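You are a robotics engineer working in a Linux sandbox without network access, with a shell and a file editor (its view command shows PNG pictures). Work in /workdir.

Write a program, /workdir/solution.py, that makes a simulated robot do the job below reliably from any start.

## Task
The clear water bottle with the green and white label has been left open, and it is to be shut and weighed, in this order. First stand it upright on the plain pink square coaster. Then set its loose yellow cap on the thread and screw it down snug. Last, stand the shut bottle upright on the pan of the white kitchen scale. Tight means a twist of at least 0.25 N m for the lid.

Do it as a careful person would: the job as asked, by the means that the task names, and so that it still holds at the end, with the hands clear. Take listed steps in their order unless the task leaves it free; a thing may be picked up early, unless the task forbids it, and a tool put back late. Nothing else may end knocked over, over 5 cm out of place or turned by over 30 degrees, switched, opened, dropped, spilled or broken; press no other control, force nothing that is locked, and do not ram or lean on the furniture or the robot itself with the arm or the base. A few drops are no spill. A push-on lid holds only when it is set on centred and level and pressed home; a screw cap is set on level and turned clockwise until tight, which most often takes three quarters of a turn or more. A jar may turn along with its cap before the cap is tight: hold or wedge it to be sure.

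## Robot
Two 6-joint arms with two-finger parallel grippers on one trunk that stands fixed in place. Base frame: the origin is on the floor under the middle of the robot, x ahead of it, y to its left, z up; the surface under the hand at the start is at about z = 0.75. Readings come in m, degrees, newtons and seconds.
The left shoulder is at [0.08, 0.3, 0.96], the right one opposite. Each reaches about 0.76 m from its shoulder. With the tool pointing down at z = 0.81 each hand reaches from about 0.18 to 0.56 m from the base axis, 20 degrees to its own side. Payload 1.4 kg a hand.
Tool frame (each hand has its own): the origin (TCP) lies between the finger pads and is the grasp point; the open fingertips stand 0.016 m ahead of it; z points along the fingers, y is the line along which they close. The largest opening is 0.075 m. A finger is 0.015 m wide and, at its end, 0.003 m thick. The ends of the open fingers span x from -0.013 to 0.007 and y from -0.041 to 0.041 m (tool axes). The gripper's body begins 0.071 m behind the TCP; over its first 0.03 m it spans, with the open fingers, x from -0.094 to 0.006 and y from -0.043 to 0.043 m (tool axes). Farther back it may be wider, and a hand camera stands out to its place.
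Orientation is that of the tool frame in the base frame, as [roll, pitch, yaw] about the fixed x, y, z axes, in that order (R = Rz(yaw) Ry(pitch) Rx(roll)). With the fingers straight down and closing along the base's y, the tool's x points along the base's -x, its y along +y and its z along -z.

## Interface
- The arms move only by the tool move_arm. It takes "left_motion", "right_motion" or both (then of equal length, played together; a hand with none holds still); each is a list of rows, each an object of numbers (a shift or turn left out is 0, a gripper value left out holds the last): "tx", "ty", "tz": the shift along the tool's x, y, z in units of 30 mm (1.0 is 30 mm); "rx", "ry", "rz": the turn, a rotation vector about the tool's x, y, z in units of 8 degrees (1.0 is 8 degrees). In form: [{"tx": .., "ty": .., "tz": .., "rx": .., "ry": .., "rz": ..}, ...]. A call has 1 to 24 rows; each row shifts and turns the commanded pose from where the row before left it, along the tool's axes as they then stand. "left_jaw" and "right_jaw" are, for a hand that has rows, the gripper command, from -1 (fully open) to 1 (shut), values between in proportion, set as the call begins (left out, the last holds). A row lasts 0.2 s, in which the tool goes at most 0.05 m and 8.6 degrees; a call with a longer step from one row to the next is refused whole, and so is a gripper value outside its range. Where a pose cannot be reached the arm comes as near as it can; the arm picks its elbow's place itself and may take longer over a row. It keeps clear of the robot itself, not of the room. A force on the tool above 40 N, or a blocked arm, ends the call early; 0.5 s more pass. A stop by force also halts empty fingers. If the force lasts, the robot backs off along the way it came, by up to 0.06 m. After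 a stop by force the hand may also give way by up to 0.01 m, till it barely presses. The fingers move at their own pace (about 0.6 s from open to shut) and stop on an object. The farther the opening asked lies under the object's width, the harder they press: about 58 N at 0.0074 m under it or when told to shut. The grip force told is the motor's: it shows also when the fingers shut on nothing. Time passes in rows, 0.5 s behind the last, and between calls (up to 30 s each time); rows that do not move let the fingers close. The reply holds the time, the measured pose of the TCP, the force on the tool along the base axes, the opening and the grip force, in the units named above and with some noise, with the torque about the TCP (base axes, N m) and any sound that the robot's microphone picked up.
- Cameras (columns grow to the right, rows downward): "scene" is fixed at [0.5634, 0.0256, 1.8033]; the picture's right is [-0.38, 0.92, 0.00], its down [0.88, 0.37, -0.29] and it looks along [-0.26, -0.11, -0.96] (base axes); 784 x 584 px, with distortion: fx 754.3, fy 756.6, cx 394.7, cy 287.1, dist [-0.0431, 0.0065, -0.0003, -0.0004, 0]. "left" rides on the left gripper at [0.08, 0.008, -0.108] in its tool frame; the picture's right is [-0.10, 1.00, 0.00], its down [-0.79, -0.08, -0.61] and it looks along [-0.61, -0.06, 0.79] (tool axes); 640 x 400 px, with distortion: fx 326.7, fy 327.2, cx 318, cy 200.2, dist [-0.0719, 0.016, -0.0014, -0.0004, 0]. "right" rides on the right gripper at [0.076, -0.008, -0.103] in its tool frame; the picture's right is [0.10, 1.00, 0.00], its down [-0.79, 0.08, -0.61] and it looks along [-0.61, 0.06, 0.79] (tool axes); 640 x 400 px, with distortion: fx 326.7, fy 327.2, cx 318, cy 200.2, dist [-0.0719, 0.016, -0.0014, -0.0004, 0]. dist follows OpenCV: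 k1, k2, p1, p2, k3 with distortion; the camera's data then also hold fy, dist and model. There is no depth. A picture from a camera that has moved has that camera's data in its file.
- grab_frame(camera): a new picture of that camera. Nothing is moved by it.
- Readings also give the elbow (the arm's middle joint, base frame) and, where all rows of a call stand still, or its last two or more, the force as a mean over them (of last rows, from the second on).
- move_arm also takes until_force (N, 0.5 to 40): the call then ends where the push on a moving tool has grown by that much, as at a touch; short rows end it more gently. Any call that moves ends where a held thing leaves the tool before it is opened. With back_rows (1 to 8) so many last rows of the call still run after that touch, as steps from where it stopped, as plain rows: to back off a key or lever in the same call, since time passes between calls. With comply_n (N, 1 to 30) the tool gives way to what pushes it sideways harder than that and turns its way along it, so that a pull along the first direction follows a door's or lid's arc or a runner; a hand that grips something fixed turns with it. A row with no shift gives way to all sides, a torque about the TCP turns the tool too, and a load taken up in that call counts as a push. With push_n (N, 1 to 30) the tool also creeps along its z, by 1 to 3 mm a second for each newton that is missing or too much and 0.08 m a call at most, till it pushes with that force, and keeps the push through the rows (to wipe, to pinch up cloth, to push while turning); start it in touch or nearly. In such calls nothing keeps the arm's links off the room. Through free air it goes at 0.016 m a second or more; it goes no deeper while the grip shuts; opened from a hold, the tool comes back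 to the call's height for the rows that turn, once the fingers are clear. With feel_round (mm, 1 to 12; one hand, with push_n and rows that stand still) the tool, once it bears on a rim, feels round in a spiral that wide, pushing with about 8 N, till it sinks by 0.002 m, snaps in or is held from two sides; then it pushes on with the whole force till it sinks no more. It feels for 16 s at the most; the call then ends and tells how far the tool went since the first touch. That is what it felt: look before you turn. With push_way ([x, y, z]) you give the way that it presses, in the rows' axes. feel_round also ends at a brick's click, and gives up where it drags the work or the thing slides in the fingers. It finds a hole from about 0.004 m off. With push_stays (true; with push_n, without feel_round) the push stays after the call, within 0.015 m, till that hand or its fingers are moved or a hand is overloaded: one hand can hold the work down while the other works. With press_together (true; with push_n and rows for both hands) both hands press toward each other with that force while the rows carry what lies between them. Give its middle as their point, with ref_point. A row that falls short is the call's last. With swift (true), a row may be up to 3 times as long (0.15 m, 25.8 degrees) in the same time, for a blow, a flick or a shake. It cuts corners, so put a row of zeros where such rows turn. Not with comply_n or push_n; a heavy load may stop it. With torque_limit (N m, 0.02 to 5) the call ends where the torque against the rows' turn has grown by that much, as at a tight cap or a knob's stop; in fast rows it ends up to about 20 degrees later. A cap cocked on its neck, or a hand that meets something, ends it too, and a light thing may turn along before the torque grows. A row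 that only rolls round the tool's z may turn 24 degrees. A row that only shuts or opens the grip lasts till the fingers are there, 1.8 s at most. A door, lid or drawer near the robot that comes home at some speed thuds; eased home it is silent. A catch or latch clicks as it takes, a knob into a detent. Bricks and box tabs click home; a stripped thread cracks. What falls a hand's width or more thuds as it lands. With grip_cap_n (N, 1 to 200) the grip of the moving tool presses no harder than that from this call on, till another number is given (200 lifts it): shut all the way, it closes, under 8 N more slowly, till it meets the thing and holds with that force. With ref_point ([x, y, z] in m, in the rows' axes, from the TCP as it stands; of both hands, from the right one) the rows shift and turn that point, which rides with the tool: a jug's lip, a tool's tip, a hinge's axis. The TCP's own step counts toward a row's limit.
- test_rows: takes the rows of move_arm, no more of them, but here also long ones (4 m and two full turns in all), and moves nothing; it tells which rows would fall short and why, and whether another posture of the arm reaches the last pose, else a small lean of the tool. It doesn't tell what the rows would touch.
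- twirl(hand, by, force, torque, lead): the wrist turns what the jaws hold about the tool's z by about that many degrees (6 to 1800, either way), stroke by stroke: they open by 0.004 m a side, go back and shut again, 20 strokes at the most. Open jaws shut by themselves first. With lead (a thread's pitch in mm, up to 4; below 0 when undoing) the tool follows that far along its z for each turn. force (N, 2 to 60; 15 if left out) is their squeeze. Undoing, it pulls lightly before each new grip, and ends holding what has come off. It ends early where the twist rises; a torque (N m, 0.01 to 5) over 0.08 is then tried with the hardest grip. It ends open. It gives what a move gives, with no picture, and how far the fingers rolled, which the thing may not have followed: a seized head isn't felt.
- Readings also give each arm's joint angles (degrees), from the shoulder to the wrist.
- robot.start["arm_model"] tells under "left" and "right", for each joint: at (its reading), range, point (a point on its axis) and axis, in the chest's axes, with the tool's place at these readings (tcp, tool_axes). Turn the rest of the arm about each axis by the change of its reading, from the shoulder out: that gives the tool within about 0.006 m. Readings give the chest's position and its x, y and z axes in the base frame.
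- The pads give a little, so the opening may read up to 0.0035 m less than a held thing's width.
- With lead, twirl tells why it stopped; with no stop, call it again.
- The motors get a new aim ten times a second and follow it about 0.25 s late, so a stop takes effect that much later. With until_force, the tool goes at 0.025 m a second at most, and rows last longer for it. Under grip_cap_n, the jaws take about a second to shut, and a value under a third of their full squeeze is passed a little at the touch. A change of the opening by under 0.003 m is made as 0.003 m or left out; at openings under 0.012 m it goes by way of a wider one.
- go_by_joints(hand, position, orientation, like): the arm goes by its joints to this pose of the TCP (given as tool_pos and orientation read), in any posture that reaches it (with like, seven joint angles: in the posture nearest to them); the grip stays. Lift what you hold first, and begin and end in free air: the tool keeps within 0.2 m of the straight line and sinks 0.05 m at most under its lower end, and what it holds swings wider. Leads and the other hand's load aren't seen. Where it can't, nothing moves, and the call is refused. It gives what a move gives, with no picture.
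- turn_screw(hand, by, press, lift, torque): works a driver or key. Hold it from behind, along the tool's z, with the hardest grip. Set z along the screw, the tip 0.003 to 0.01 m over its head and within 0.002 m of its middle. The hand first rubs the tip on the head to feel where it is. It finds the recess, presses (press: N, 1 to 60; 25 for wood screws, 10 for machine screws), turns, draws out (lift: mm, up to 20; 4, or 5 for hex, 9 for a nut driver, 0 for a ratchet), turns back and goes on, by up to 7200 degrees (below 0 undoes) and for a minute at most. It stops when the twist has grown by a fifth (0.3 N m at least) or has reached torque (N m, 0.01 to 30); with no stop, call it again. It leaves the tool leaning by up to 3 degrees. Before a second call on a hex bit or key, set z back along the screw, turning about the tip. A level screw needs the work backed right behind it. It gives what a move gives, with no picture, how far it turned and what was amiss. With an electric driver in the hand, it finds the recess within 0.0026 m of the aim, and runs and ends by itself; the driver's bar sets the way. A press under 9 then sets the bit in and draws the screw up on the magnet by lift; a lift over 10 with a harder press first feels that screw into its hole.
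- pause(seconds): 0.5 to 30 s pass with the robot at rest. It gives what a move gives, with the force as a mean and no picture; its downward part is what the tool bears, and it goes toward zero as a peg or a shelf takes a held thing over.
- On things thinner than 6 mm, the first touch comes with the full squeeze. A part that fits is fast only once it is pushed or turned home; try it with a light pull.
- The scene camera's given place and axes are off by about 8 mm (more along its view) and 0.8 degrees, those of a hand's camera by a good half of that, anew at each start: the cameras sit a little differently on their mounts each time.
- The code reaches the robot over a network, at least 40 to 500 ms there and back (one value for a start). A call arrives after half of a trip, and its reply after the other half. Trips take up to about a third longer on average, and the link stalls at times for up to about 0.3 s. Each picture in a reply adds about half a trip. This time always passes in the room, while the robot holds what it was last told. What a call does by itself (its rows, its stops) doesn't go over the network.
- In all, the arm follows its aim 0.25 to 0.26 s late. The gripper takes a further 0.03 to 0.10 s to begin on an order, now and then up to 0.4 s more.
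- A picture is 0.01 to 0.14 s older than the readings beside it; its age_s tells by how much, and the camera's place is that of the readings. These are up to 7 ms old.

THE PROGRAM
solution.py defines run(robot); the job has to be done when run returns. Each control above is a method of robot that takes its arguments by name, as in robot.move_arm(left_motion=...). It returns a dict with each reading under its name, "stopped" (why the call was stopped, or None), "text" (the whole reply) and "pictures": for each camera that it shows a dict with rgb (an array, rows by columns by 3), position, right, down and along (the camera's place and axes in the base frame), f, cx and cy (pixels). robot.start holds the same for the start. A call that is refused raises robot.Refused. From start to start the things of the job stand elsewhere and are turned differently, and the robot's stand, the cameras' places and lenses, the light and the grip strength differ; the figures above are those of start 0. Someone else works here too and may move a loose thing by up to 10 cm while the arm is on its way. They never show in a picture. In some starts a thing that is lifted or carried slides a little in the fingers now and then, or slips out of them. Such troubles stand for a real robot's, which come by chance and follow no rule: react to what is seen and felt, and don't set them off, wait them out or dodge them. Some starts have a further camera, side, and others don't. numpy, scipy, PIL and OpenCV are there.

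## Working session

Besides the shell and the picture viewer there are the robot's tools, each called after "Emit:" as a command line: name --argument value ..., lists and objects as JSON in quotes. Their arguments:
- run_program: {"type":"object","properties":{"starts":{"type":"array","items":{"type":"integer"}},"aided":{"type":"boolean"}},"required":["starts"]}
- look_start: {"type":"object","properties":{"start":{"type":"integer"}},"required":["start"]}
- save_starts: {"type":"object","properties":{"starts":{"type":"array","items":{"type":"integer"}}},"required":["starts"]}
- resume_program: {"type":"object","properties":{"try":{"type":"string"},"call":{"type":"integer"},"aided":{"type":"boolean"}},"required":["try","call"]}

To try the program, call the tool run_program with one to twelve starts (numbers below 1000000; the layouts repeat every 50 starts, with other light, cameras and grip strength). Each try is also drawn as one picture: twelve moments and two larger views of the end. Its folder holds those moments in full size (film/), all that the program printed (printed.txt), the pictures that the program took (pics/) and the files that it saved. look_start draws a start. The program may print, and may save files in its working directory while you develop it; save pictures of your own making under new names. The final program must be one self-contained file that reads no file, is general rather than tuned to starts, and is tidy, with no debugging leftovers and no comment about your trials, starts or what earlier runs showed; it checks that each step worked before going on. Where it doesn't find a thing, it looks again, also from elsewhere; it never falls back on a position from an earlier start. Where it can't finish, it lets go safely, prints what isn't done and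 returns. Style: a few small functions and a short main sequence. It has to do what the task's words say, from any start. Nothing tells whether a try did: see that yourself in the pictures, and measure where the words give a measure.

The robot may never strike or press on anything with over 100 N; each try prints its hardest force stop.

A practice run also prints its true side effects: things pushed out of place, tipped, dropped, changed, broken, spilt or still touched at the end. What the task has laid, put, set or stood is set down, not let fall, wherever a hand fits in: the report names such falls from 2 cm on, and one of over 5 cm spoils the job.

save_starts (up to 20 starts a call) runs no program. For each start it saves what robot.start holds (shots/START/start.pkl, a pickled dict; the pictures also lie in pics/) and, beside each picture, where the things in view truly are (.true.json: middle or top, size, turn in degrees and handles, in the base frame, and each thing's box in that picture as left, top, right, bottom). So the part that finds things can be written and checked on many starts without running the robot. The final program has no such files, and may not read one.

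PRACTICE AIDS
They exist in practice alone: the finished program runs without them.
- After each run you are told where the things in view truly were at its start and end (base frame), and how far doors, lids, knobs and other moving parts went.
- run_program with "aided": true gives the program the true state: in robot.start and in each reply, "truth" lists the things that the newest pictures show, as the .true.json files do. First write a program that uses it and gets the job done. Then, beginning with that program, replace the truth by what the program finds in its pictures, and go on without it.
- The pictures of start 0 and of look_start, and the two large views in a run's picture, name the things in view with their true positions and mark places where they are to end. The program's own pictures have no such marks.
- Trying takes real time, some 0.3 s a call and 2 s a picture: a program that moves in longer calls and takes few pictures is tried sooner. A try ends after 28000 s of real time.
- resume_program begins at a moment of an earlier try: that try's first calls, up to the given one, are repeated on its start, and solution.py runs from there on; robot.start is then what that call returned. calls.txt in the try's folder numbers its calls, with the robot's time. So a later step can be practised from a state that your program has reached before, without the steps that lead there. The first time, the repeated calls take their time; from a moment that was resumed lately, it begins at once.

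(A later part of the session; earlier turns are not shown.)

View /workdir/pics/m0.png

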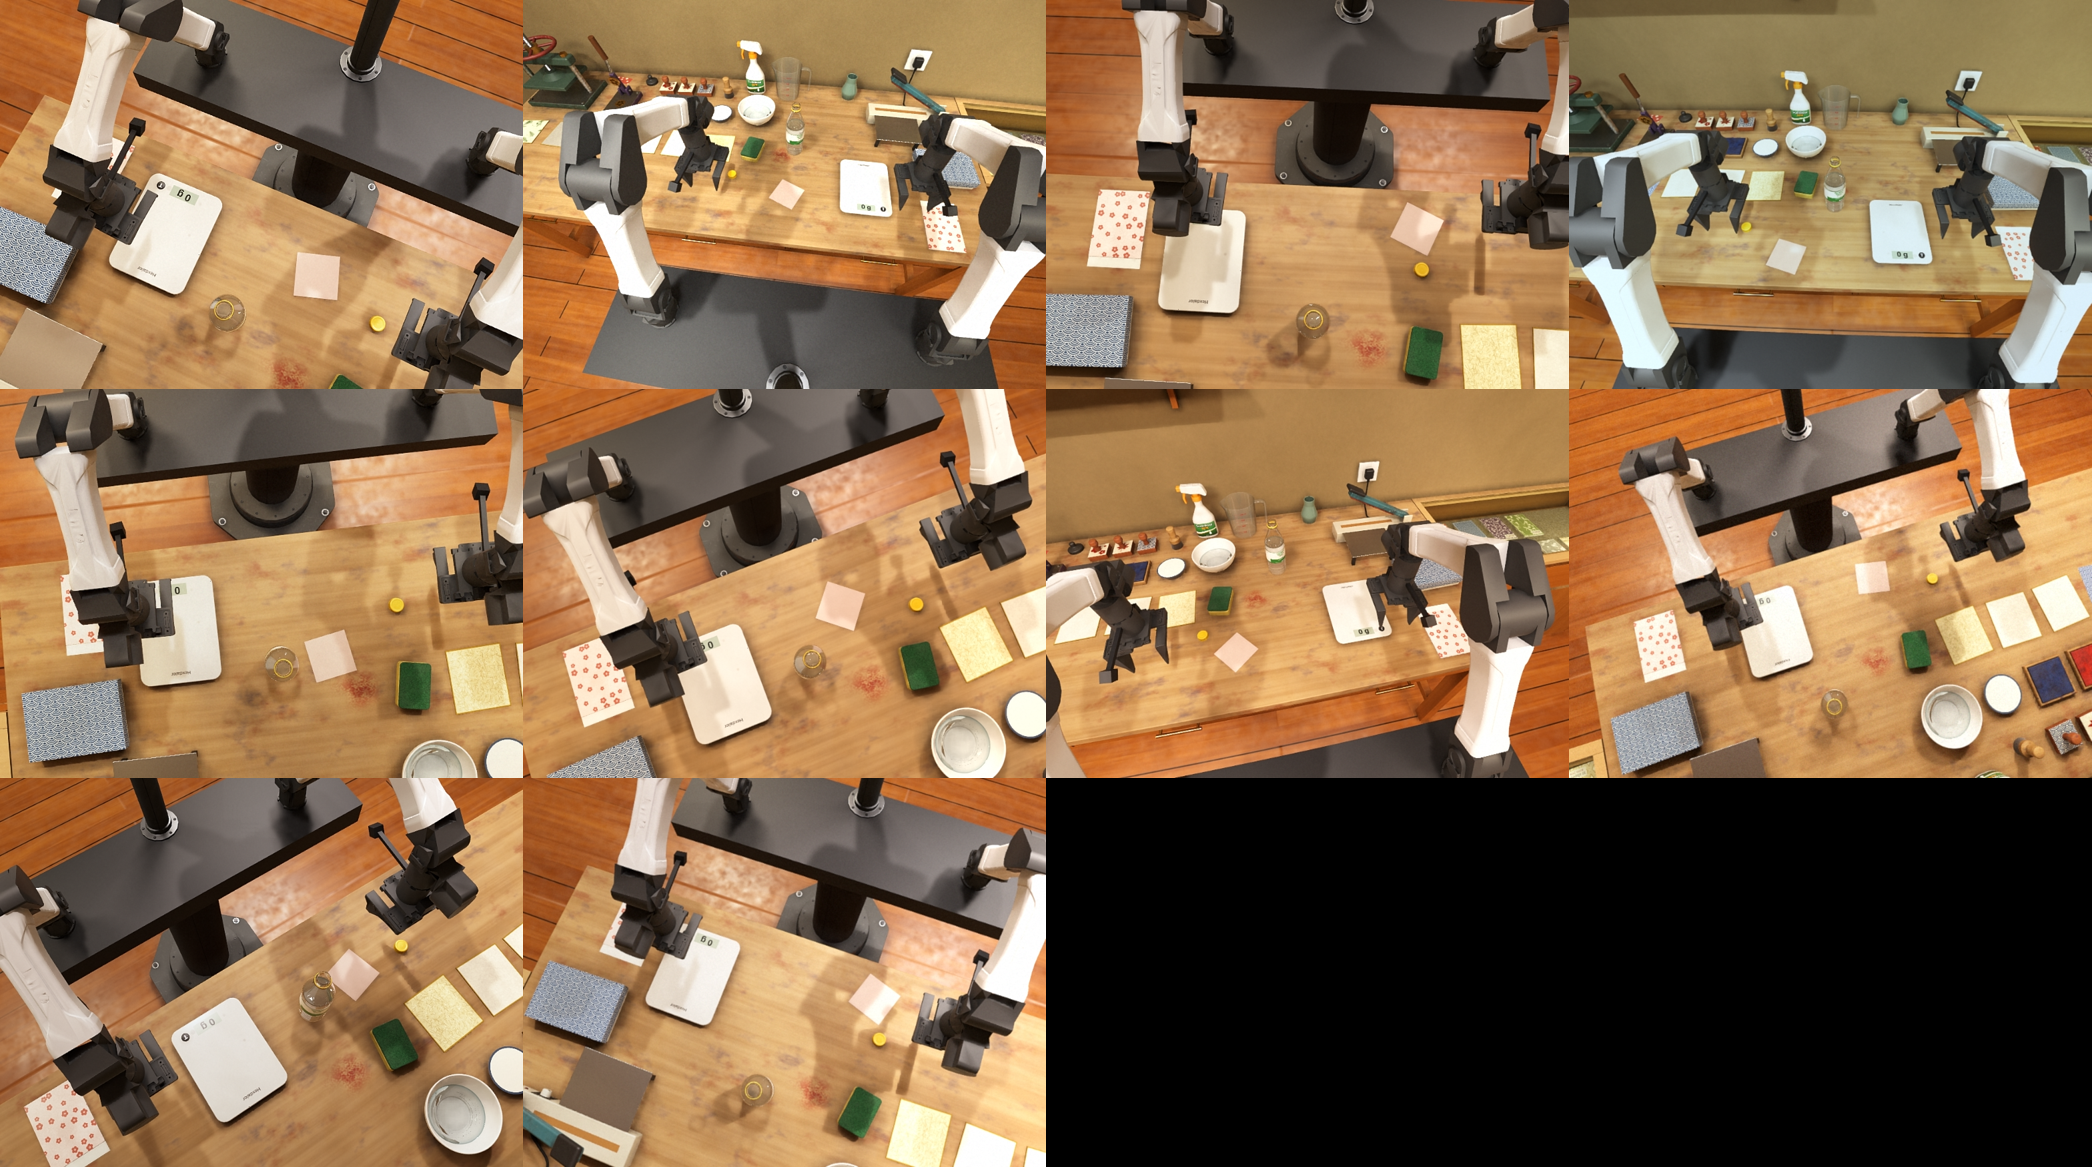

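View /workdir/pics/m10.png

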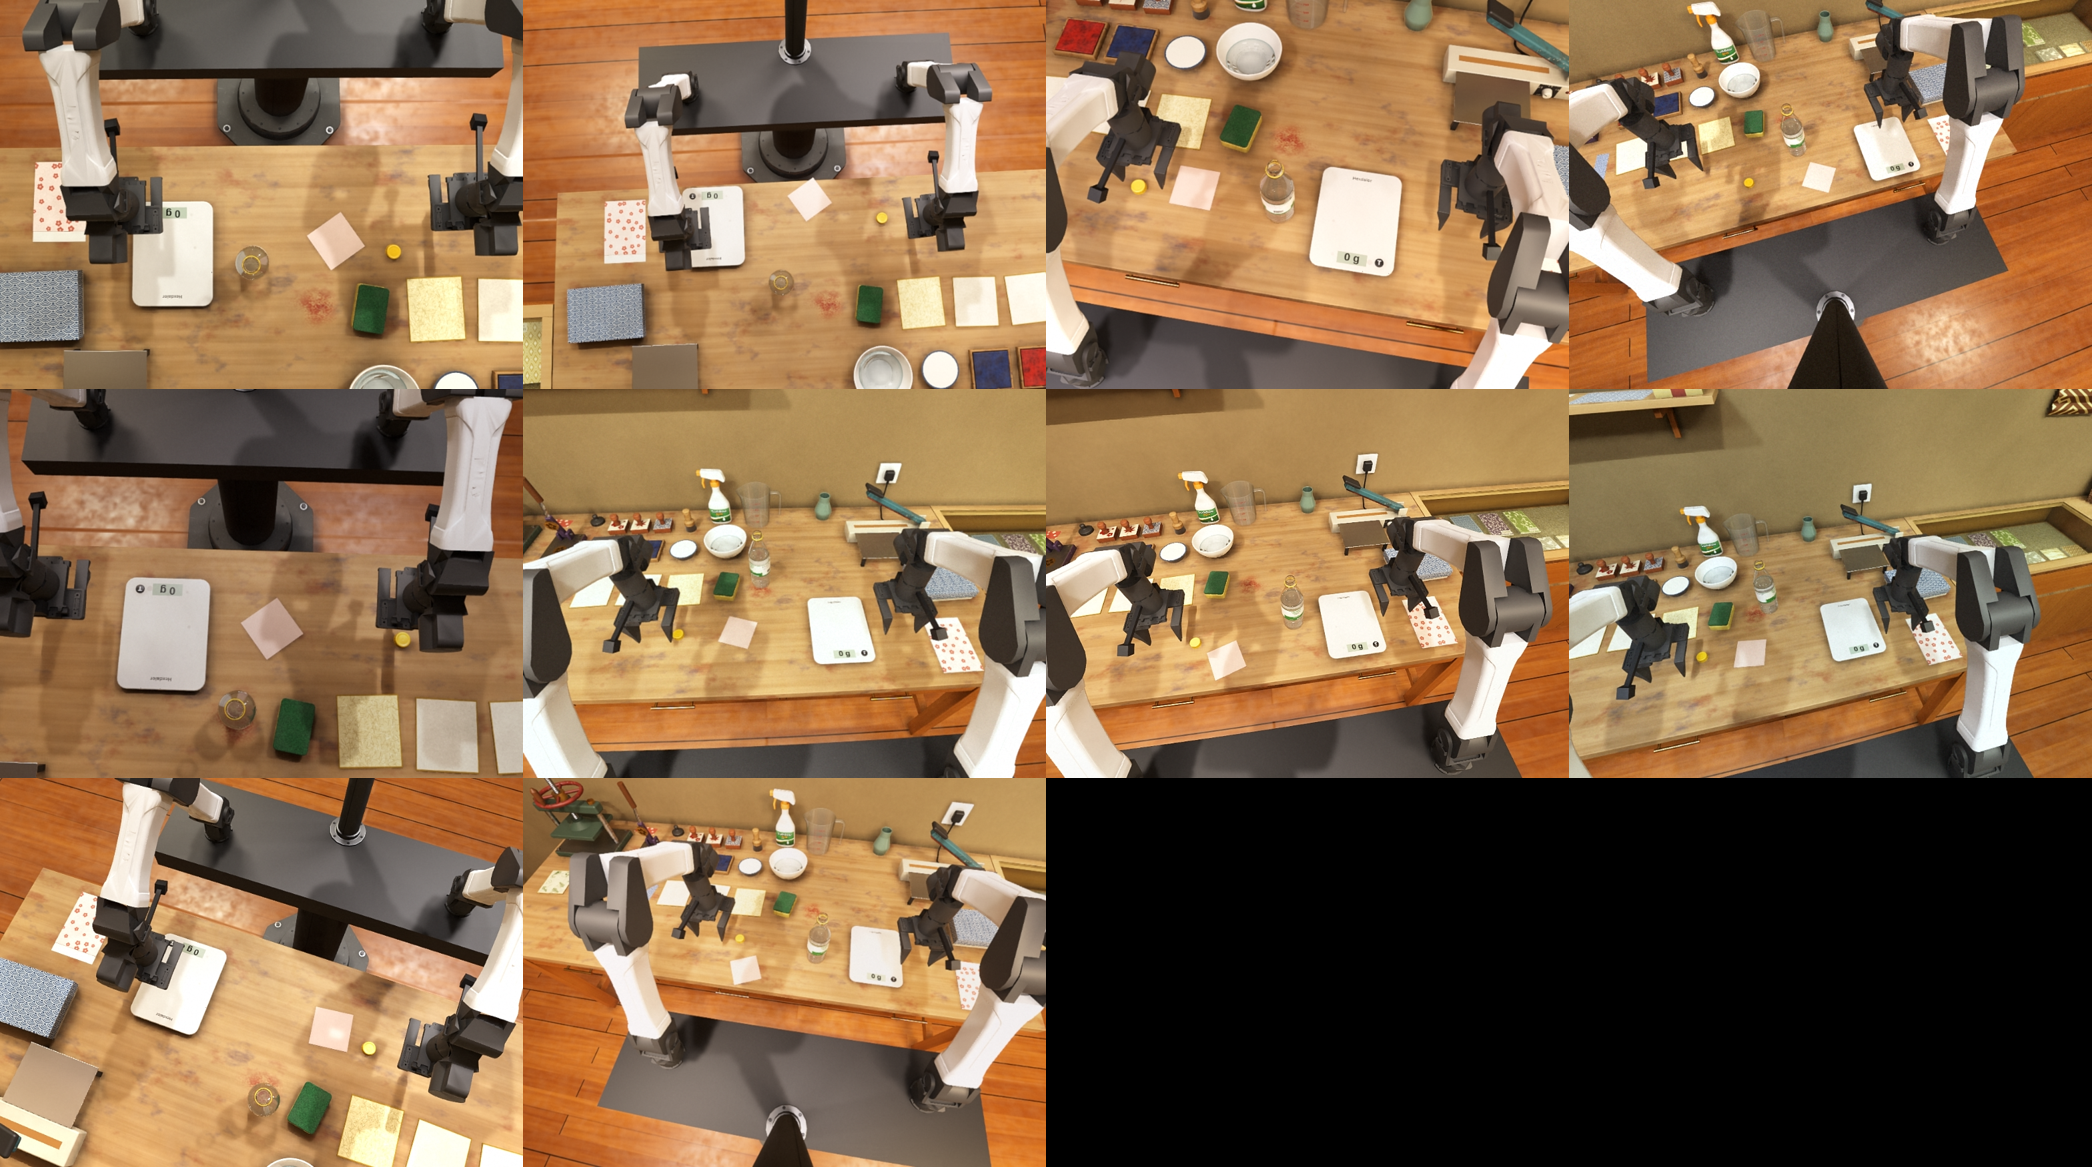

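```bash
cd /workdir; python3 -c "
from PIL import Image
import json
W=Image.new('RGB',(1600,900))
i=0
for s,c in [(12,'scene'),(8,'scene'),(27,'scene'),(0,'scene'),(26,'scene'),(31,'right'),(21,'left'),(30,'right')]:
    T={t['name']:t for t in json.load(open(f'shots/{s}/pics/000_{c}.true.json'))['things']}
    b=T['water bottle'].get('box')
    im=Image.open(f'shots/{s}/pics/000_{c}.png')
    cx,cy=(b[0]+b[2])/2,(b[1]+b[3])/2; r=max(b[2]-b[0],b[3]-b[1])*0.6
    W.paste(im.crop((cx-r,cy-r*1.125,cx+r,cy+r*1.125)).resize((400,450),Image.LANCZOS),((i%4)*400,(i//4)*450)); i+=1
W.save('pics/b.png')
"
```

```text
(no output)
```

View /workdir/pics/b.png

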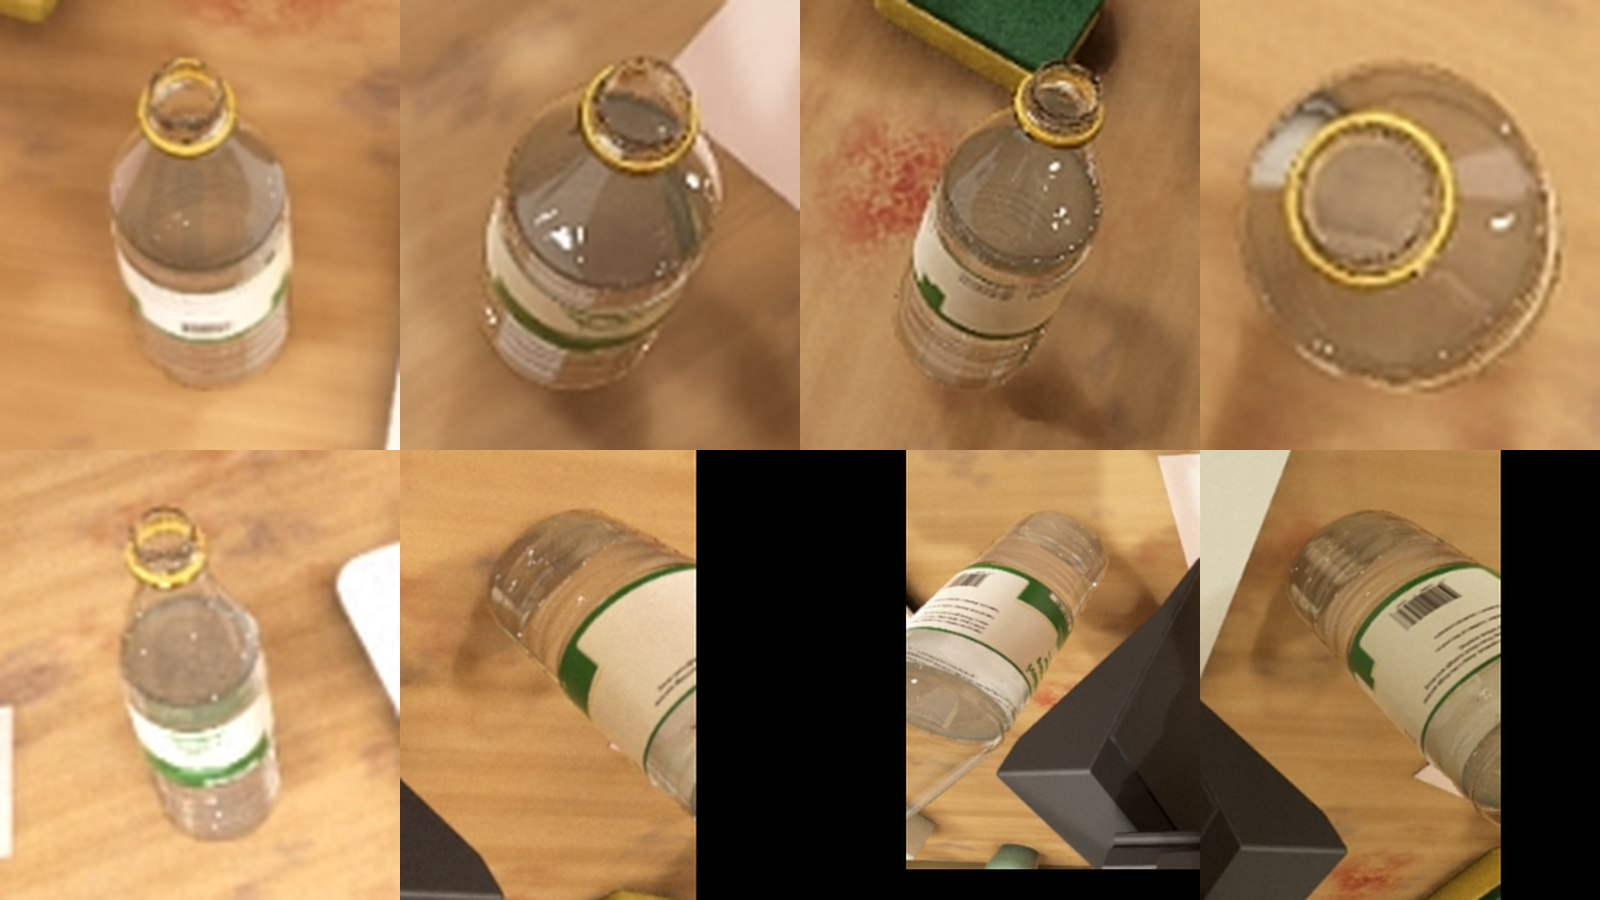

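```bash
mkdir -p /workdir/dev; cd /workdir; cat > dev/common.py <<'E'
import pickle,json,numpy as np,cv2
from scipy.spatial.transform import Rotation as Rot
from scipy.optimize import least_squares
def load(s):
    d=pickle.load(open(f'/workdir/shots/{s}/start.pkl','rb'))
    T={c:{t['name']:t for t in json.load(open(f'/workdir/shots/{s}/pics/000_{c}.true.json'))['things']} for c in d['pictures']}
    return d,T
def camR(p):
    R=np.array([p['right'],p['down'],p['along']]).T
    u,_,v=np.linalg.svd(R); return u@v
def K(p): return np.array([[p['f'],0,p['cx']],[0,p['fy'],p['cy']],[0,0,1.]])
def proj(p,X,R=None,c=None):
    R=camR(p) if R is None else R; c=np.array(p['position']) if c is None else c
    Y=(np.atleast_2d(X)-c)@R
    return cv2.projectPoints(Y.astype(float),np.zeros(3),np.zeros(3),K(p),np.array(p['dist'],float))[0][:,0]
def corners(t):
    a=np.radians(t['yaw']);R=np.array([[np.cos(a),-np.sin(a),0],[np.sin(a),np.cos(a),0],[0,0,1]])
    s=np.array(t['size'])/2
    return np.array([t['centre']+R@(s*[i,j,1]) for i,j in[(1,1),(1,-1),(-1,-1),(-1,1)]])
E
cat > dev/e1.py <<'E'
from common import *
np.set_printoptions(precision=1,suppress=True,linewidth=200)
for s in range(20):
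    d,T=load(s)
    for c in ['left','scene']:
        p=d['pictures'][c]; out=[]
        for n in ['lid','pink pulp coaster','rough cream art board','blank art board','kitchen scale tare button']:
            t=T[c].get(n)
            if t and 'box' in t:
                b=t['box']; 
                if n in('lid','kitchen scale tare button'): q=proj(p,t['centre'])[0]
                else:
                    q=proj(p,corners(t)); q=(q.min(0)+q.max(0))/2
                out.append((n[:5],np.array([(b[0]+b[2])/2,(b[1]+b[3])/2])-q))
        print(s,c,*[f'{a} {b}' for a,b in out])
E
cd dev; python3 e1.py
```

```text
0 left lid [0.6 5.8] pink  [17.3 13.1] rough [-9.5  6.2] blank [-41.4   0.4]
0 scene lid [-7.   8.2] pink  [-6.5  6.3] rough [-32.7 -58.8] kitch [-6.7  2.2]
1 left lid [3.3 3.2] pink  [2.3 9.3] rough [-5.5  2. ] blank [ 26.7 -18.8]
1 scene lid [0.8 6.3] pink  [-0.2  5. ] rough [6.5 6.1] blank [-10.7   5.2] kitch [-2.2  4. ]
2 left pink  [  2.4 -15.7] rough [ 13.2 -20.2]
2 scene lid [-2.3 11.8] pink  [-1.5 11.8] rough [-3.4 11.3] blank [-15.9   6.4]
3 left lid [3.9 5.3] pink  [ 5.6 16.1] rough [12.5  6.3] blank [26.9 -6.7]
3 scene lid [1.1 3.2] pink  [1.2 1.8] rough [1.2 2.9] blank [-3.5  4.2] kitch [-0.7  0.6]
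4 left lid [-6.5 -5.5] pink  [-22.5  -8.4] rough [-19.5  -2.3] blank [ 22.2 -15.3]
4 scene lid [-6.3 -9.1] pink  [-5.7 -9.7] rough [ -7.7 -10.7] blank [-42.6  -8.3]
5 left lid [4.8 2.3] pink  [9.3 3.8] rough [5.9 3.2] blank [-3.1  3.2]
5 scene lid [ 6.2 13.4] pink  [ 5.2 12.6] rough [ 7.4 14.4]
6 left lid [ 3.8 -1.4] pink  [  3.2 -13.4] rough [-9.8  8.7] blank [-7. 32.]
6 scene lid [5.2 5.5] pink  [5.  5.8] rough [5.3 5.5] blank [2.2 9.2] kitch [6.  5.5]
7 left lid [2.7 3.3] pink  [10.7  1.1] rough [1.4 5.7] blank [15.7  6.9]
7 scene lid [2.9 3. ] pink  [3.6 3.8] rough [4.9 1.9] blank [4.4 0.8]
8 left lid [-1.3 -7.5] pink  [  2.3 -14.8] rough [-1.6 -7.3] blank [-4.3 -3.2]
8 scene lid [ 1.6 -3.6] pink  [ 1.2 -3.7] rough [ 1.1 -2.6] blank [-31.5 -10.2] kitch [-0.4 -4.3]
9 left lid [-2.3  5.2] pink  [1.  7.2] rough [-16.3   8.4] blank [14.7  4.2]
9 scene lid [  5.7 -10.5] pink  [ 4.7 -9.2] rough [  7.3 -16.9] blank [ 10.2 -40.2]
10 left lid [ 5.5 -6.3] pink  [-0.4 -7.8] rough [-5.2 -5.5] blank [-5.8 -5.4]
10 scene lid [ 0.2 -2.2] pink  [ 0.5 -2.2] rough [ 0.8 -1.7]
11 left lid [  3.7 -15.1] pink  [68.7 -2.9] rough [-9.7 -3.9] blank [-9.  16.2]
11 scene lid [ 1.6 -5.7] pink  [ 1.4 -6.5] rough [ 1.3 -6. ] blank [ 2.  -5.3] kitch [ 1.3 -6.7]
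12 left lid [7.3 4.3] pink  [7.3 6.9] rough [8.3 5.9] blank [-16.    2.8]
12 scene lid [-18.1   3.6] pink  [-17.6   3.7] rough [-11.6   3.3] blank [-21.5 -12.4] kitch [-18.8   1.9]
13 left lid [15.5 -0. ] rough [10.9 -3. ] blank [7.1 5. ]
13 scene lid [ 3.7 -1.6] pink  [ 3.3 -2.3] rough [ 3.8 -0.7] blank [2.8 1.7] kitch [ 3.4 -3.1]
14 left lid [ 0.5 -0.8] pink  [ 4.7 12.1] rough [8.5 4.1] blank [25.  -8.7]
14 scene lid [-0.5  6.4] pink  [-2.1  4.5] rough [-1.1  7. ] blank [-21.8   9.6] kitch [-4.1  2.6]
15 left lid [4.4 1.2] pink  [14.  -1.7] rough [ 4.6 -1.1] blank [-5.2  3.8]
15 scene lid [-3.1  2.8] pink  [-1.5  3. ] rough [-3.6  2. ] blank [-9.1  4. ] kitch [0.6 2.5]
16 left lid [ 3.4 -1.4] pink  [ 9.5 -1.5] rough [-10.9  -7.2] blank [ 36.5 -10.2]
16 scene lid [5.  1.9] pink  [4.4 1.7] rough [9.5 0.6] blank [7.5 1.9] kitch [0.5 4.5]
17 left lid [-5.8 -5.3] pink  [-21.3  -2.4] rough [-7.3 -5.5] blank [ 35.9 -31.9]
17 scene lid [ 0.2 -3.4] pink  [-0.2 -2.2] rough [ 4.2 -7.7] blank [ 0.6 -4. ] kitch [-1.1 -1.4]
18 left lid [-1.2 -2.1] pink  [-0.7 -0.5] rough [ 4.6 -5.1] blank [ -4.9 -12.9]
18 scene lid [-3.3  1.2] pink  [-2.7  0.4] rough [-4.3 -3. ] blank [ -7.7 -43.1] kitch [1.  0.8]
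19 left lid [2.9 0. ] pink  [ 0.1 20.6] rough [ 7.1 -1.8] blank [ 15.6 -12.7]
19 scene lid [-0.6 -4.1] pink  [-0.3 -5.1] rough [ 0.1 -4. ] blank [-3.1 -2.7] kitch [-3.2 -8.1]
```

```bash
cd /workdir/dev; cat > kin.py <<'E'
from common import *
class Arm:
    def __init__(s,m,chest=np.array([0,0,0.96])):
        idx=[0,1,3,4,5,6]
        s.at=np.array(m['at'])[idx]; s.rng=np.array(m['range'])[idx]
        s.pt=np.array(m['point'])[idx]+chest; s.ax=np.array(m['axis'])[idx]; s.ax/=np.linalg.norm(s.ax,axis=1)[:,None]
        s.tcp=np.array(m['tcp'])+chest; s.R=Rot.from_matrix(np.array(m['tool_axes']).T).as_matrix()
    def fk(s,q,all=False):
        R=np.eye(3);t=np.zeros(3);P=[];A=[]
        for a,p,d in zip(s.ax,s.pt,np.radians(q-s.at)):
            P.append(R@p+t);A.append(R@a)
            r=cv2.Rodrigues(a*d)[0]; t=t+R@(p-r@p); R=R@r
        return (R@s.tcp+t,R@s.R,np.array(P),np.array(A)) if all else (R@s.tcp+t,R@s.R)
    def ik(s,p,R,q=None,margin=0):
        q=(s.at if q is None else q).copy()
        for i in range(80):
            P,Q,pts,ax=s.fk(q,True)
            e=np.r_[p-P,0.2*cv2.Rodrigues(R@Q.T)[0][:,0]]
            if np.linalg.norm(e)<1e-4: break
            J=np.r_[np.cross(ax,P-pts).T,0.2*ax.T]
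            dq=np.linalg.solve(J.T@J+1e-4*np.eye(6),J.T@e)
            dq*=min(1,0.3/np.abs(dq).max())
            q=np.clip(q+np.degrees(dq),s.rng[:,0]+margin,s.rng[:,1]-margin)
        return q,np.linalg.norm(e)
def toolR(yaw,tilt):
    "tilt from straight down (deg), heading yaw"
    return Rot.from_euler('ZY',[yaw,-tilt],degrees=True).as_matrix()@np.diag([-1,1,-1.])
d,_=load(1)
L=Arm(d['arm_model']['left']);Rr=Arm(d['arm_model']['right'])
E
cat > e2.py <<'E'
from kin import *
np.set_printoptions(precision=0,suppress=True,linewidth=200)
print('left: yaw range about radial reachable at z=.96, for radial r and tilt')
for tilt in [0,15,25,30,35,45,60,75,90]:
    row=[]
    for r in [.3,.35,.4,.45,.5,.55,.6,.65]:
        p=np.array([.06+r,.3,.962]); ok=[]
        q0,e=L.ik(p,toolR(0,tilt))
        for y in range(-120,121,5):
            q,e=L.ik(p,toolR(y,tilt),q0)
            if e<5e-4: ok.append(y)
        row.append(f'{min(ok):4d}..{max(ok):3d}({len(ok):2d})' if ok else ' '*13)
    print(tilt,*row,sep='|')
print('right body grasp')
for z in [.84,.87,.9]:
  for tilt in [60,70,75,80,90]:
    row=[]
    for r in [.33,.36,.4,.45,.5,.6,.7,.73,.76]:
        p=np.array([.06+r,-.3,z]); q,e=Rr.ik(p,toolR(0,tilt))
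        row.append(str(q[1:4]) if e<5e-4 else '      --       ')
    print(z,tilt,*row)
E
python3 e2.py
```

```text
left: yaw range about radial reachable at z=.96, for radial r and tilt
0|-120..120(49)|-120..120(49)|-120..120(49)|-120..120(12)|             |             |             |             
15|-115..115(47)|-115..115(47)|-115..115(47)| -85.. 85(35)|             |             |             |             
25|-110..110(45)|-110..110(45)|-100..100(41)| -85.. 85(35)| -60.. 60(25)|             |             |             
30|-105..105(43)|-100..100(41)| -95.. 95(39)| -80.. 80(33)| -65.. 65(27)| -30.. 30(13)|             |             
35|-100..100(41)| -95.. 95(39)| -90.. 90(37)| -80.. 80(33)| -70.. 70(29)| -45.. 45(19)|             |             
45| -90.. 90(37)| -90.. 90(37)| -85.. 85(35)| -80.. 80(33)| -70.. 70(29)| -60.. 60(25)| -35.. 35(15)|             
60| -80.. 80(33)| -80.. 80(33)| -80.. 80(33)| -80.. 80(33)| -75.. 75(31)| -65.. 65(27)| -55.. 55(23)| -40.. 40(17)
75| -65.. 65(27)| -70.. 70(29)| -75.. 75(31)| -75.. 75(31)| -70.. 70(29)| -70.. 70(29)| -65.. 65(27)| -55.. 55(23)
90| -50.. 50(11)| -55.. 55(23)| -60.. 60(25)| -65.. 65(27)| -65.. 65(27)| -70.. 70(29)| -70.. 70(29)| -65.. 65(27)
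right body grasp
0.84 60 [  2. 165. -47.] [  8. 158. -46.] [ 14. 149. -43.] [ 22. 137. -39.] [ 29. 124. -33.] [ 46.  94. -19.] [70. 46.  4.]       --              --       
0.84 70 [ 16. 172. -77.] [ 18. 165. -73.] [ 22. 156. -67.] [ 27. 144. -61.] [ 33. 131. -54.] [ 46. 102. -39.] [ 66.  63. -19.] [75. 43. -8.]       --       
0.84 75       --              --        [ 28. 158. -80.] [ 31. 146. -72.] [ 36. 133. -64.] [ 48. 105. -48.] [ 65.  68. -28.] [ 74.  51. -20.]       --       
0.84 80       --              --              --        [ 36. 147. -83.] [ 40. 135. -75.] [ 50. 108. -58.] [ 66.  71. -38.] [ 74.  56. -29.] [ 87.  28. -15.]
0.84 90       --              --              --              --              --        [ 56. 109. -75.] [ 70.  74. -55.] [ 77.  59. -46.] [ 87.  37. -34.]
0.87 60 [ -8. 162. -34.] [ -1. 156. -35.] [  7. 147. -34.] [ 16. 135. -31.] [ 24. 122. -27.] [ 42.  92. -14.] [67. 44.  9.]       --              --       
0.87 70 [ -1. 170. -60.] [  5. 164. -59.] [ 12. 155. -57.] [ 19. 143. -52.] [ 27. 130. -47.] [ 42. 102. -34.] [ 62.  62. -15.] [72. 42. -5.]       --       
0.87 75 [  8. 174. -77.] [ 12. 167. -74.] [ 17. 158. -70.] [ 23. 146. -64.] [ 29. 133. -58.] [ 43. 106. -44.] [ 62.  68. -25.] [ 70.  51. -16.]       --       
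0.87 80       --              --        [ 23. 160. -83.] [ 27. 148. -75.] [ 33. 136. -68.] [ 45. 108. -53.] [ 62.  72. -34.] [ 70.  56. -26.] [ 83.  30. -13.]
0.87 90       --              --              --              --              --        [ 51. 111. -71.] [ 66.  76. -52.] [ 72.  62. -44.] [ 82.  41. -33.]
0.9 60 [-17. 158. -22.] [ -8. 152. -24.] [  1. 144. -25.] [ 11. 133. -23.] [ 20. 120. -20.] [39. 90. -9.] [66. 39. 14.]       --              --       
0.9 70 [-14. 168. -44.] [ -6. 161. -46.] [  3. 153. -46.] [ 13. 141. -44.] [ 21. 129. -40.] [ 38. 101. -29.] [ 59.  61. -10.] [70. 40.  0.]       --       
0.9 75 [ -9. 172. -58.] [ -1. 165. -59.] [  7. 156. -58.] [ 15. 145. -55.] [ 23. 133. -51.] [ 39. 105. -38.] [ 58.  67. -21.] [ 67.  50. -12.]       --       
0.9 80 [  0. 175. -75.] [  6. 168. -74.] [ 12. 159. -71.] [ 19. 148. -67.] [ 26. 135. -61.] [ 40. 108. -48.] [ 59.  72. -30.] [ 66.  56. -22.] [80. 29. -9.]
0.9 90       --              --              --              --        [ 34. 138. -82.] [ 45. 111. -67.] [ 61.  77. -48.] [ 68.  63. -41.] [ 78.  43. -30.]
```

```bash
cd /workdir; cat > dev/lib0.py <<'E'
import numpy as np, cv2, time, os, pickle
from scipy.spatial.transform import Rotation as Rot
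np.set_printoptions(precision=4,suppress=True,linewidth=200)
def toolR(yaw,tilt):
    return Rot.from_euler('ZY',[yaw,-tilt],degrees=True).as_matrix()@np.diag([-1,1,-1.])
def rv(R): return Rot.from_matrix(R).as_rotvec()
def mat(v): return Rot.from_rotvec(v).as_matrix()
class H:
    def __init__(s,robot,side,S):
        s.r=robot;s.side=side;s.S=S
        s.cp,s.cR=s.pose(); s.base=np.array([.06,.3 if side=='left' else -.3,0])
    def pose(s):
        d=s.S['last']
        return np.array(d[s.side+'_tool_pos']),Rot.from_euler('xyz',d[s.side+'_orientation'],degrees=True).as_matrix()
    def head(s,p): return np.degrees(np.arctan2(p[1]-s.base[1],p[0]-s.base[0]))
    def call(s,rows,**k):
        t=time.time()
        d=s.r.move_arm(**{s.side+'_motion':rows},**k); s.S['last']=d
        return d
    def cmd(s,p,R=None,step=0.02,ang=6,still=0,**k):
        R=s.cR if R is None else R
        w=rv(R@s.cR.T); n=int(max(1,np.ceil(np.linalg.norm(p-s.cp)/step),np.ceil(np.degrees(np.linalg.norm(w))/ang)))
        rows=[];p0,R0=s.cp,s.cR
        for i in range(1,n+1):
            P=p0+(p-p0)*i/n;Q=mat(w*i/n)@R0
            t=s.cR.T@(P-s.cp)/.03;r=np.degrees(rv(s.cR.T@Q))/8
            rows.append(dict(zip(['tx','ty','tz','rx','ry','rz'],map(float,np.r_[t,r]))));s.cp,s.cR=P,Q
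        rows+=[{'tx':0.}]*still
        for i in range(0,len(rows),24):
            d=s.call(rows[i:i+24],**k)
            if d['stopped']: print('STOPPED',d['stopped']);break
        s.rep()
        return d
    def rep(s):
        P,Q=s.pose();d=s.S['last']
        print(f"{d['time_s']:.1f}",s.side,'at',P,'err mm',np.round((P-s.cp)*1e3,1),'deg',np.round(np.degrees(rv(Q@s.cR.T)),1),'F',d[s.side+'_wrist_force'],'T',d[s.side+'_torque'],'gap',d[s.side+'_finger_gap'],d[s.side+'_finger_force'])
    def go(s,p,R,n=2,**k):
        p=np.array(p);s.cmd(p+s.S.get(s.side+'off',0),R,**k)
        for i in range(n):
            P,Q=s.pose(); s.cmd(s.cp+p-P,R@Q.T@s.cR)
    def jaw(s,v,rows=1,**k):
        d=s.call([{'tx':0.}]*rows,**{s.side+'_jaw':v},**k); s.rep(); return d
def truth(d): return {t['name']:t for t in d.get('truth',[])}
def snap(robot,cam,name):
    d=robot.grab_frame(camera=cam)
    pickle.dump({k:d[k] for k in d if k!='pictures'}|{'pictures':{cam:dict(d['pictures'][cam])}},open(name+'.pkl','wb'))
    T=truth(d)
    print(name,[(n,T[n]['centre'],T[n]['yaw'],T[n]['tilt']) for n in('lid','water bottle','pink pulp coaster') if n in T])
    return d
E
cat > dev/p1.py <<'E'
def run(robot):
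    print(os.getcwd(),os.path.exists('/workdir/dev'),type(robot.start),dir(robot))
    S={'last':robot.start};L=H(robot,'left',S);R=H(robot,'right',S)
    T=truth(robot.start);b=np.array(T['water bottle']['centre']);c=np.array(T['lid']['centre'])
    t=time.time()
    d=L.cmd(L.cp+[0,0,0.03]);print(d['text'],list(d['pictures']),time.time()-t)
    y=L.head(c);Q=toolR(y,30)
    L.go(c-Q[:,2]*0.07+[0,0,.02],Q); snap(robot,'left','l1')
    L.go(c+[0,0,.03],Q); snap(robot,'left','l2')
    for v in [[1,0,0],[1,0,0],[1,0,0],[-1,0,0],[-1,0,0],[-1,0,0],[-1,0,0],[0,1,0],[0,1,0],[0,1,0],[0,-1,0],[0,-1,0],[0,-1,0],[0,0,1],[0,0,1],[0,0,1],[0,0,1],[0,0,-1],[0,0,-1],[0,0,-1],[0,0,-1]]:
        L.cmd(L.cp+np.array(v)*.002)
    L.jaw(0.15);snap(robot,'left','l3')
    L.jaw(1);d=snap(robot,'left','l4');print(d['text'])
    y=R.head(b);Q=toolR(y,72);u=np.array([np.cos(np.radians(y)),np.sin(np.radians(y)),0])
    g=np.r_[b[:2],0.86]
    R.cmd(R.cp+[0,0,.03])
    R.go(g-u*.14+[0,0,.02],Q);snap(robot,'right','r1')
    R.go(g-u*.08,Q);snap(robot,'right','r2');snap(robot,'scene','s2')
E
cat dev/lib0.py dev/p1.py > solution.py
```

```text
(no output)
```

Emit:
run_program --starts '[1]' --aided true

```text
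start 1: the program ran to its end; ended at 40 s after 44 calls; force stops 0; side effects: none; picture: runs/003_start1/film.png
truly, at the start (base frame, m): water bottle middle [0.681, 0.06, 0.856], turned -51.0 degrees; pink pulp coaster middle [0.478, 0.065, 0.751], turned -114.0 degrees; kitchen scale pan top [0.551, -0.2, 0.768], turned -90.0 degrees; kitchen scale tare button middle [0.447, -0.255, 0.769], slid to -0.0 (shut 0.0, open 0.002); lid middle [0.533, 0.27, 0.756], turned -90.0 degrees; pink cards in an open sleeve middle [0.42, -0.45, 0.751], turned -90.0 degrees; kitchen scale middle [0.533, -0.2, 0.759], turned -90.0 degrees; right bench drawer middle [0.528, -0.264, 0.63], slid to 0.0 (shut 0.0, open 0.36); middle bench drawer middle [0.528, 0.351, 0.63], slid to 0.0 (shut 0.0, open 0.36); sponge middle [0.65, 0.215, 0.766]; rough cream art board middle [0.655, 0.36, 0.751], turned -88.0 degrees; blue wave gift box lid middle [0.64, -0.49, 0.779], turned -88.0 degrees; blue wave gift box middle [0.64, -0.49, 0.77], turned -88.0 degrees; blank art board middle [0.66, 0.51, 0.751], turned -92.0 degrees
truly, at the end (base frame, m): water bottle middle [0.681, 0.06, 0.856], turned -51.0 degrees; pink pulp coaster middle [0.478, 0.065, 0.751], turned -114.0 degrees; kitchen scale pan top [0.551, -0.2, 0.768], turned -90.0 degrees; lid middle [0.533, 0.27, 0.756], turned -90.0 degrees; sponge middle [0.65, 0.215, 0.766]; rough cream art board middle [0.655, 0.36, 0.751], turned -88.0 degrees; middle bench drawer middle [0.528, 0.351, 0.63], slid to 0.0 (shut 0.0, open 0.36); kitchen scale middle [0.533, -0.2, 0.759], turned -90.0 degrees; blank art board middle [0.66, 0.51, 0.751], turned -92.0 degrees; rinsing bowl middle [0.83, 0.23,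 0.784], turned -90.0 degrees; dish of rice paste middle [0.83, 0.39, 0.761], turned -90.0 degrees; kitchen scale tare button middle [0.447, -0.255, 0.769], slid to -0.0 (shut 0.0, open 0.002); right bench drawer middle [0.528, -0.264, 0.63], slid to 0.0 (shut 0.0, open 0.36); measuring jug middle [1.01, 0.11, 0.822], turned -90.0 degrees; indigo pigment pad middle [0.84, 0.53, 0.759], turned -90.0 degrees; blank art board middle [0.66, 0.66, 0.751], turned -87.0 degrees
truly, parts that move: kitchen scale tare button slides from 0 (shut) to 2 (open) mm: -0 at the start, -0 to -0 on the way, -0 at the end; right bench drawer slides from 0 (shut) to 360 (open) mm: 0 at the start, 0 to 0 on the way, 0 at the end; middle bench drawer slides from 0 (shut) to 360 (open) mm: 0 at the start, 0 to 0 on the way, 0 at the end
-6.4] deg [ 0.1  0.7 -0.2] F [1.7, -0.1, -0.9] T [-0.01, -0.03, 0.03] gap 0.0749 0.0
24.4 left at [0.5309 0.271  0.7817] err mm [-2.5  1.8 -4.5] deg [ 0.1  0.7 -0.2] F [1.2, 0.4, -2.1] T [0.05, 0.01, 0.0] gap 0.0749 0.1
25.3 left at [0.5309 0.2706 0.7817] err mm [-2.5  1.4 -2.5] deg [ 0.1  0.7 -0.3] F [1.1, 0.6, -1.2] T [0.03, 0.06, -0.03] gap 0.0749 0.0
26.1 left at [0.5318 0.2703 0.7819] err mm [-1.6  1.1 -0.3] deg [ 0.   0.5 -0.3] F [0.4, 1.6, 0.4] T [0.01, 0.05, 0.03] gap 0.0749 0.1
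27.4 left at [0.5336 0.2697 0.7825] err mm [0.2 0.5 0.3] deg [ 0. -0. -0.] F [0.1, 0.8, 1.4] T [-0.03, 0.02, -0.02] gap 0.0315 0.0
l3 [('lid', [0.533, 0.27, 0.756], -90.0, 0), ('water bottle', [0.681, 0.06, 0.856], -51.0, 0), ('pink pulp coaster', [0.478, 0.065, 0.751], -114.0, 0)]
28.6 left at [0.5336 0.2697 0.7825] err mm [0.2 0.5 0.3] deg [ 0. -0. -0.] F [-0.7, 0.4, 0.2] T [0.01, -0.01, -0.02] gap 0.0 38.6
l4 [('lid', [0.533, 0.27, 0.756], -90.0, 0), ('water bottle', [0.681, 0.06, 0.856], -51.0, 0), ('pink pulp coaster', [0.478, 0.065, 0.751], -114.0, 0)]
taken
29.9 right at [ 0.3964 -0.3023  0.9079] err mm [-2.   0.4 -6.8] deg [-0.   1.   0.1] F [-0.9, 0.1, -2.5] T [0.02, -0.04, 0.0] gap 0.0749 0.1
33.9 right at [ 0.5597 -0.014   0.8825] err mm [-0.2 -3.8  2.5] deg [ 0.   0.4 -0.4] F [-5.7, -3.8, 3.0] T [0.01, 0.09, -0.02] gap 0.0749 0.0
34.8 right at [ 0.5597 -0.0103  0.8786] err mm [-0.4 -3.9  1.1] deg [ 0.2  0.5 -0.6] F [-6.4, -4.7, 3.4] T [0.01, 0.1, -0.08] gap 0.0749 0.1
35.7 right at [ 0.5603 -0.0099  0.8794] err mm [ 0.1 -3.6  0.5] deg [ 0.1  0.3 -0.4] F [-0.5, 0.0, -0.3] T [0.06, 0.05, -0.03] gap 0.0749 0.1
r1 [('lid', [0.533, 0.27, 0.756], -90.0, 0), ('water bottle', [0.681, 0.06, 0.856], -51.0, 0), ('pink pulp coaster', [0.478, 0.065, 0.751], -114.0, 0)]
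37.3 right at [0.611  0.0175 0.8661] err mm [-0.8 -2.4  6.1] deg [ 0.2 -0.6 -0.2] F [-6.4, -3.5, 2.5] T [-0.1, -0.02, 0.04] gap 0.0749 0.0
38.2 right at [0.612  0.0201 0.8594] err mm [-0.6 -2.2  5.5] deg [ 0.2 -0.6 -0.3] F [-4.2, -3.2, 3.4] T [-0.04, -0.01, 0.07] gap 0.0749 0.1
39.1 right at [0.6132 0.0207 0.8606] err mm [ 0.8 -1.3  6.1] deg [ 0.2 -0.7 -0.3] F [-2.2, -1.1, 0.3] T [0.0, 0.04, 0.0] gap 0.0749 0.1
r2 [('lid', [0.533, 0.27, 0.756], -90.0, 0), ('water bottle', [0.681, 0.06, 0.856], -51.0, 0), ('pink pulp coaster', [0.478, 0.065, 0.751], -114.0, 0)]
s2 [('lid', [0.533, 0.27, 0.756], -90.0, 0), ('water bottle', [0.681, 0.06, 0.856], -51.0, 0), ('pink pulp coaster', [0.478, 0.065, 0.751], -114.0, 0)]
```

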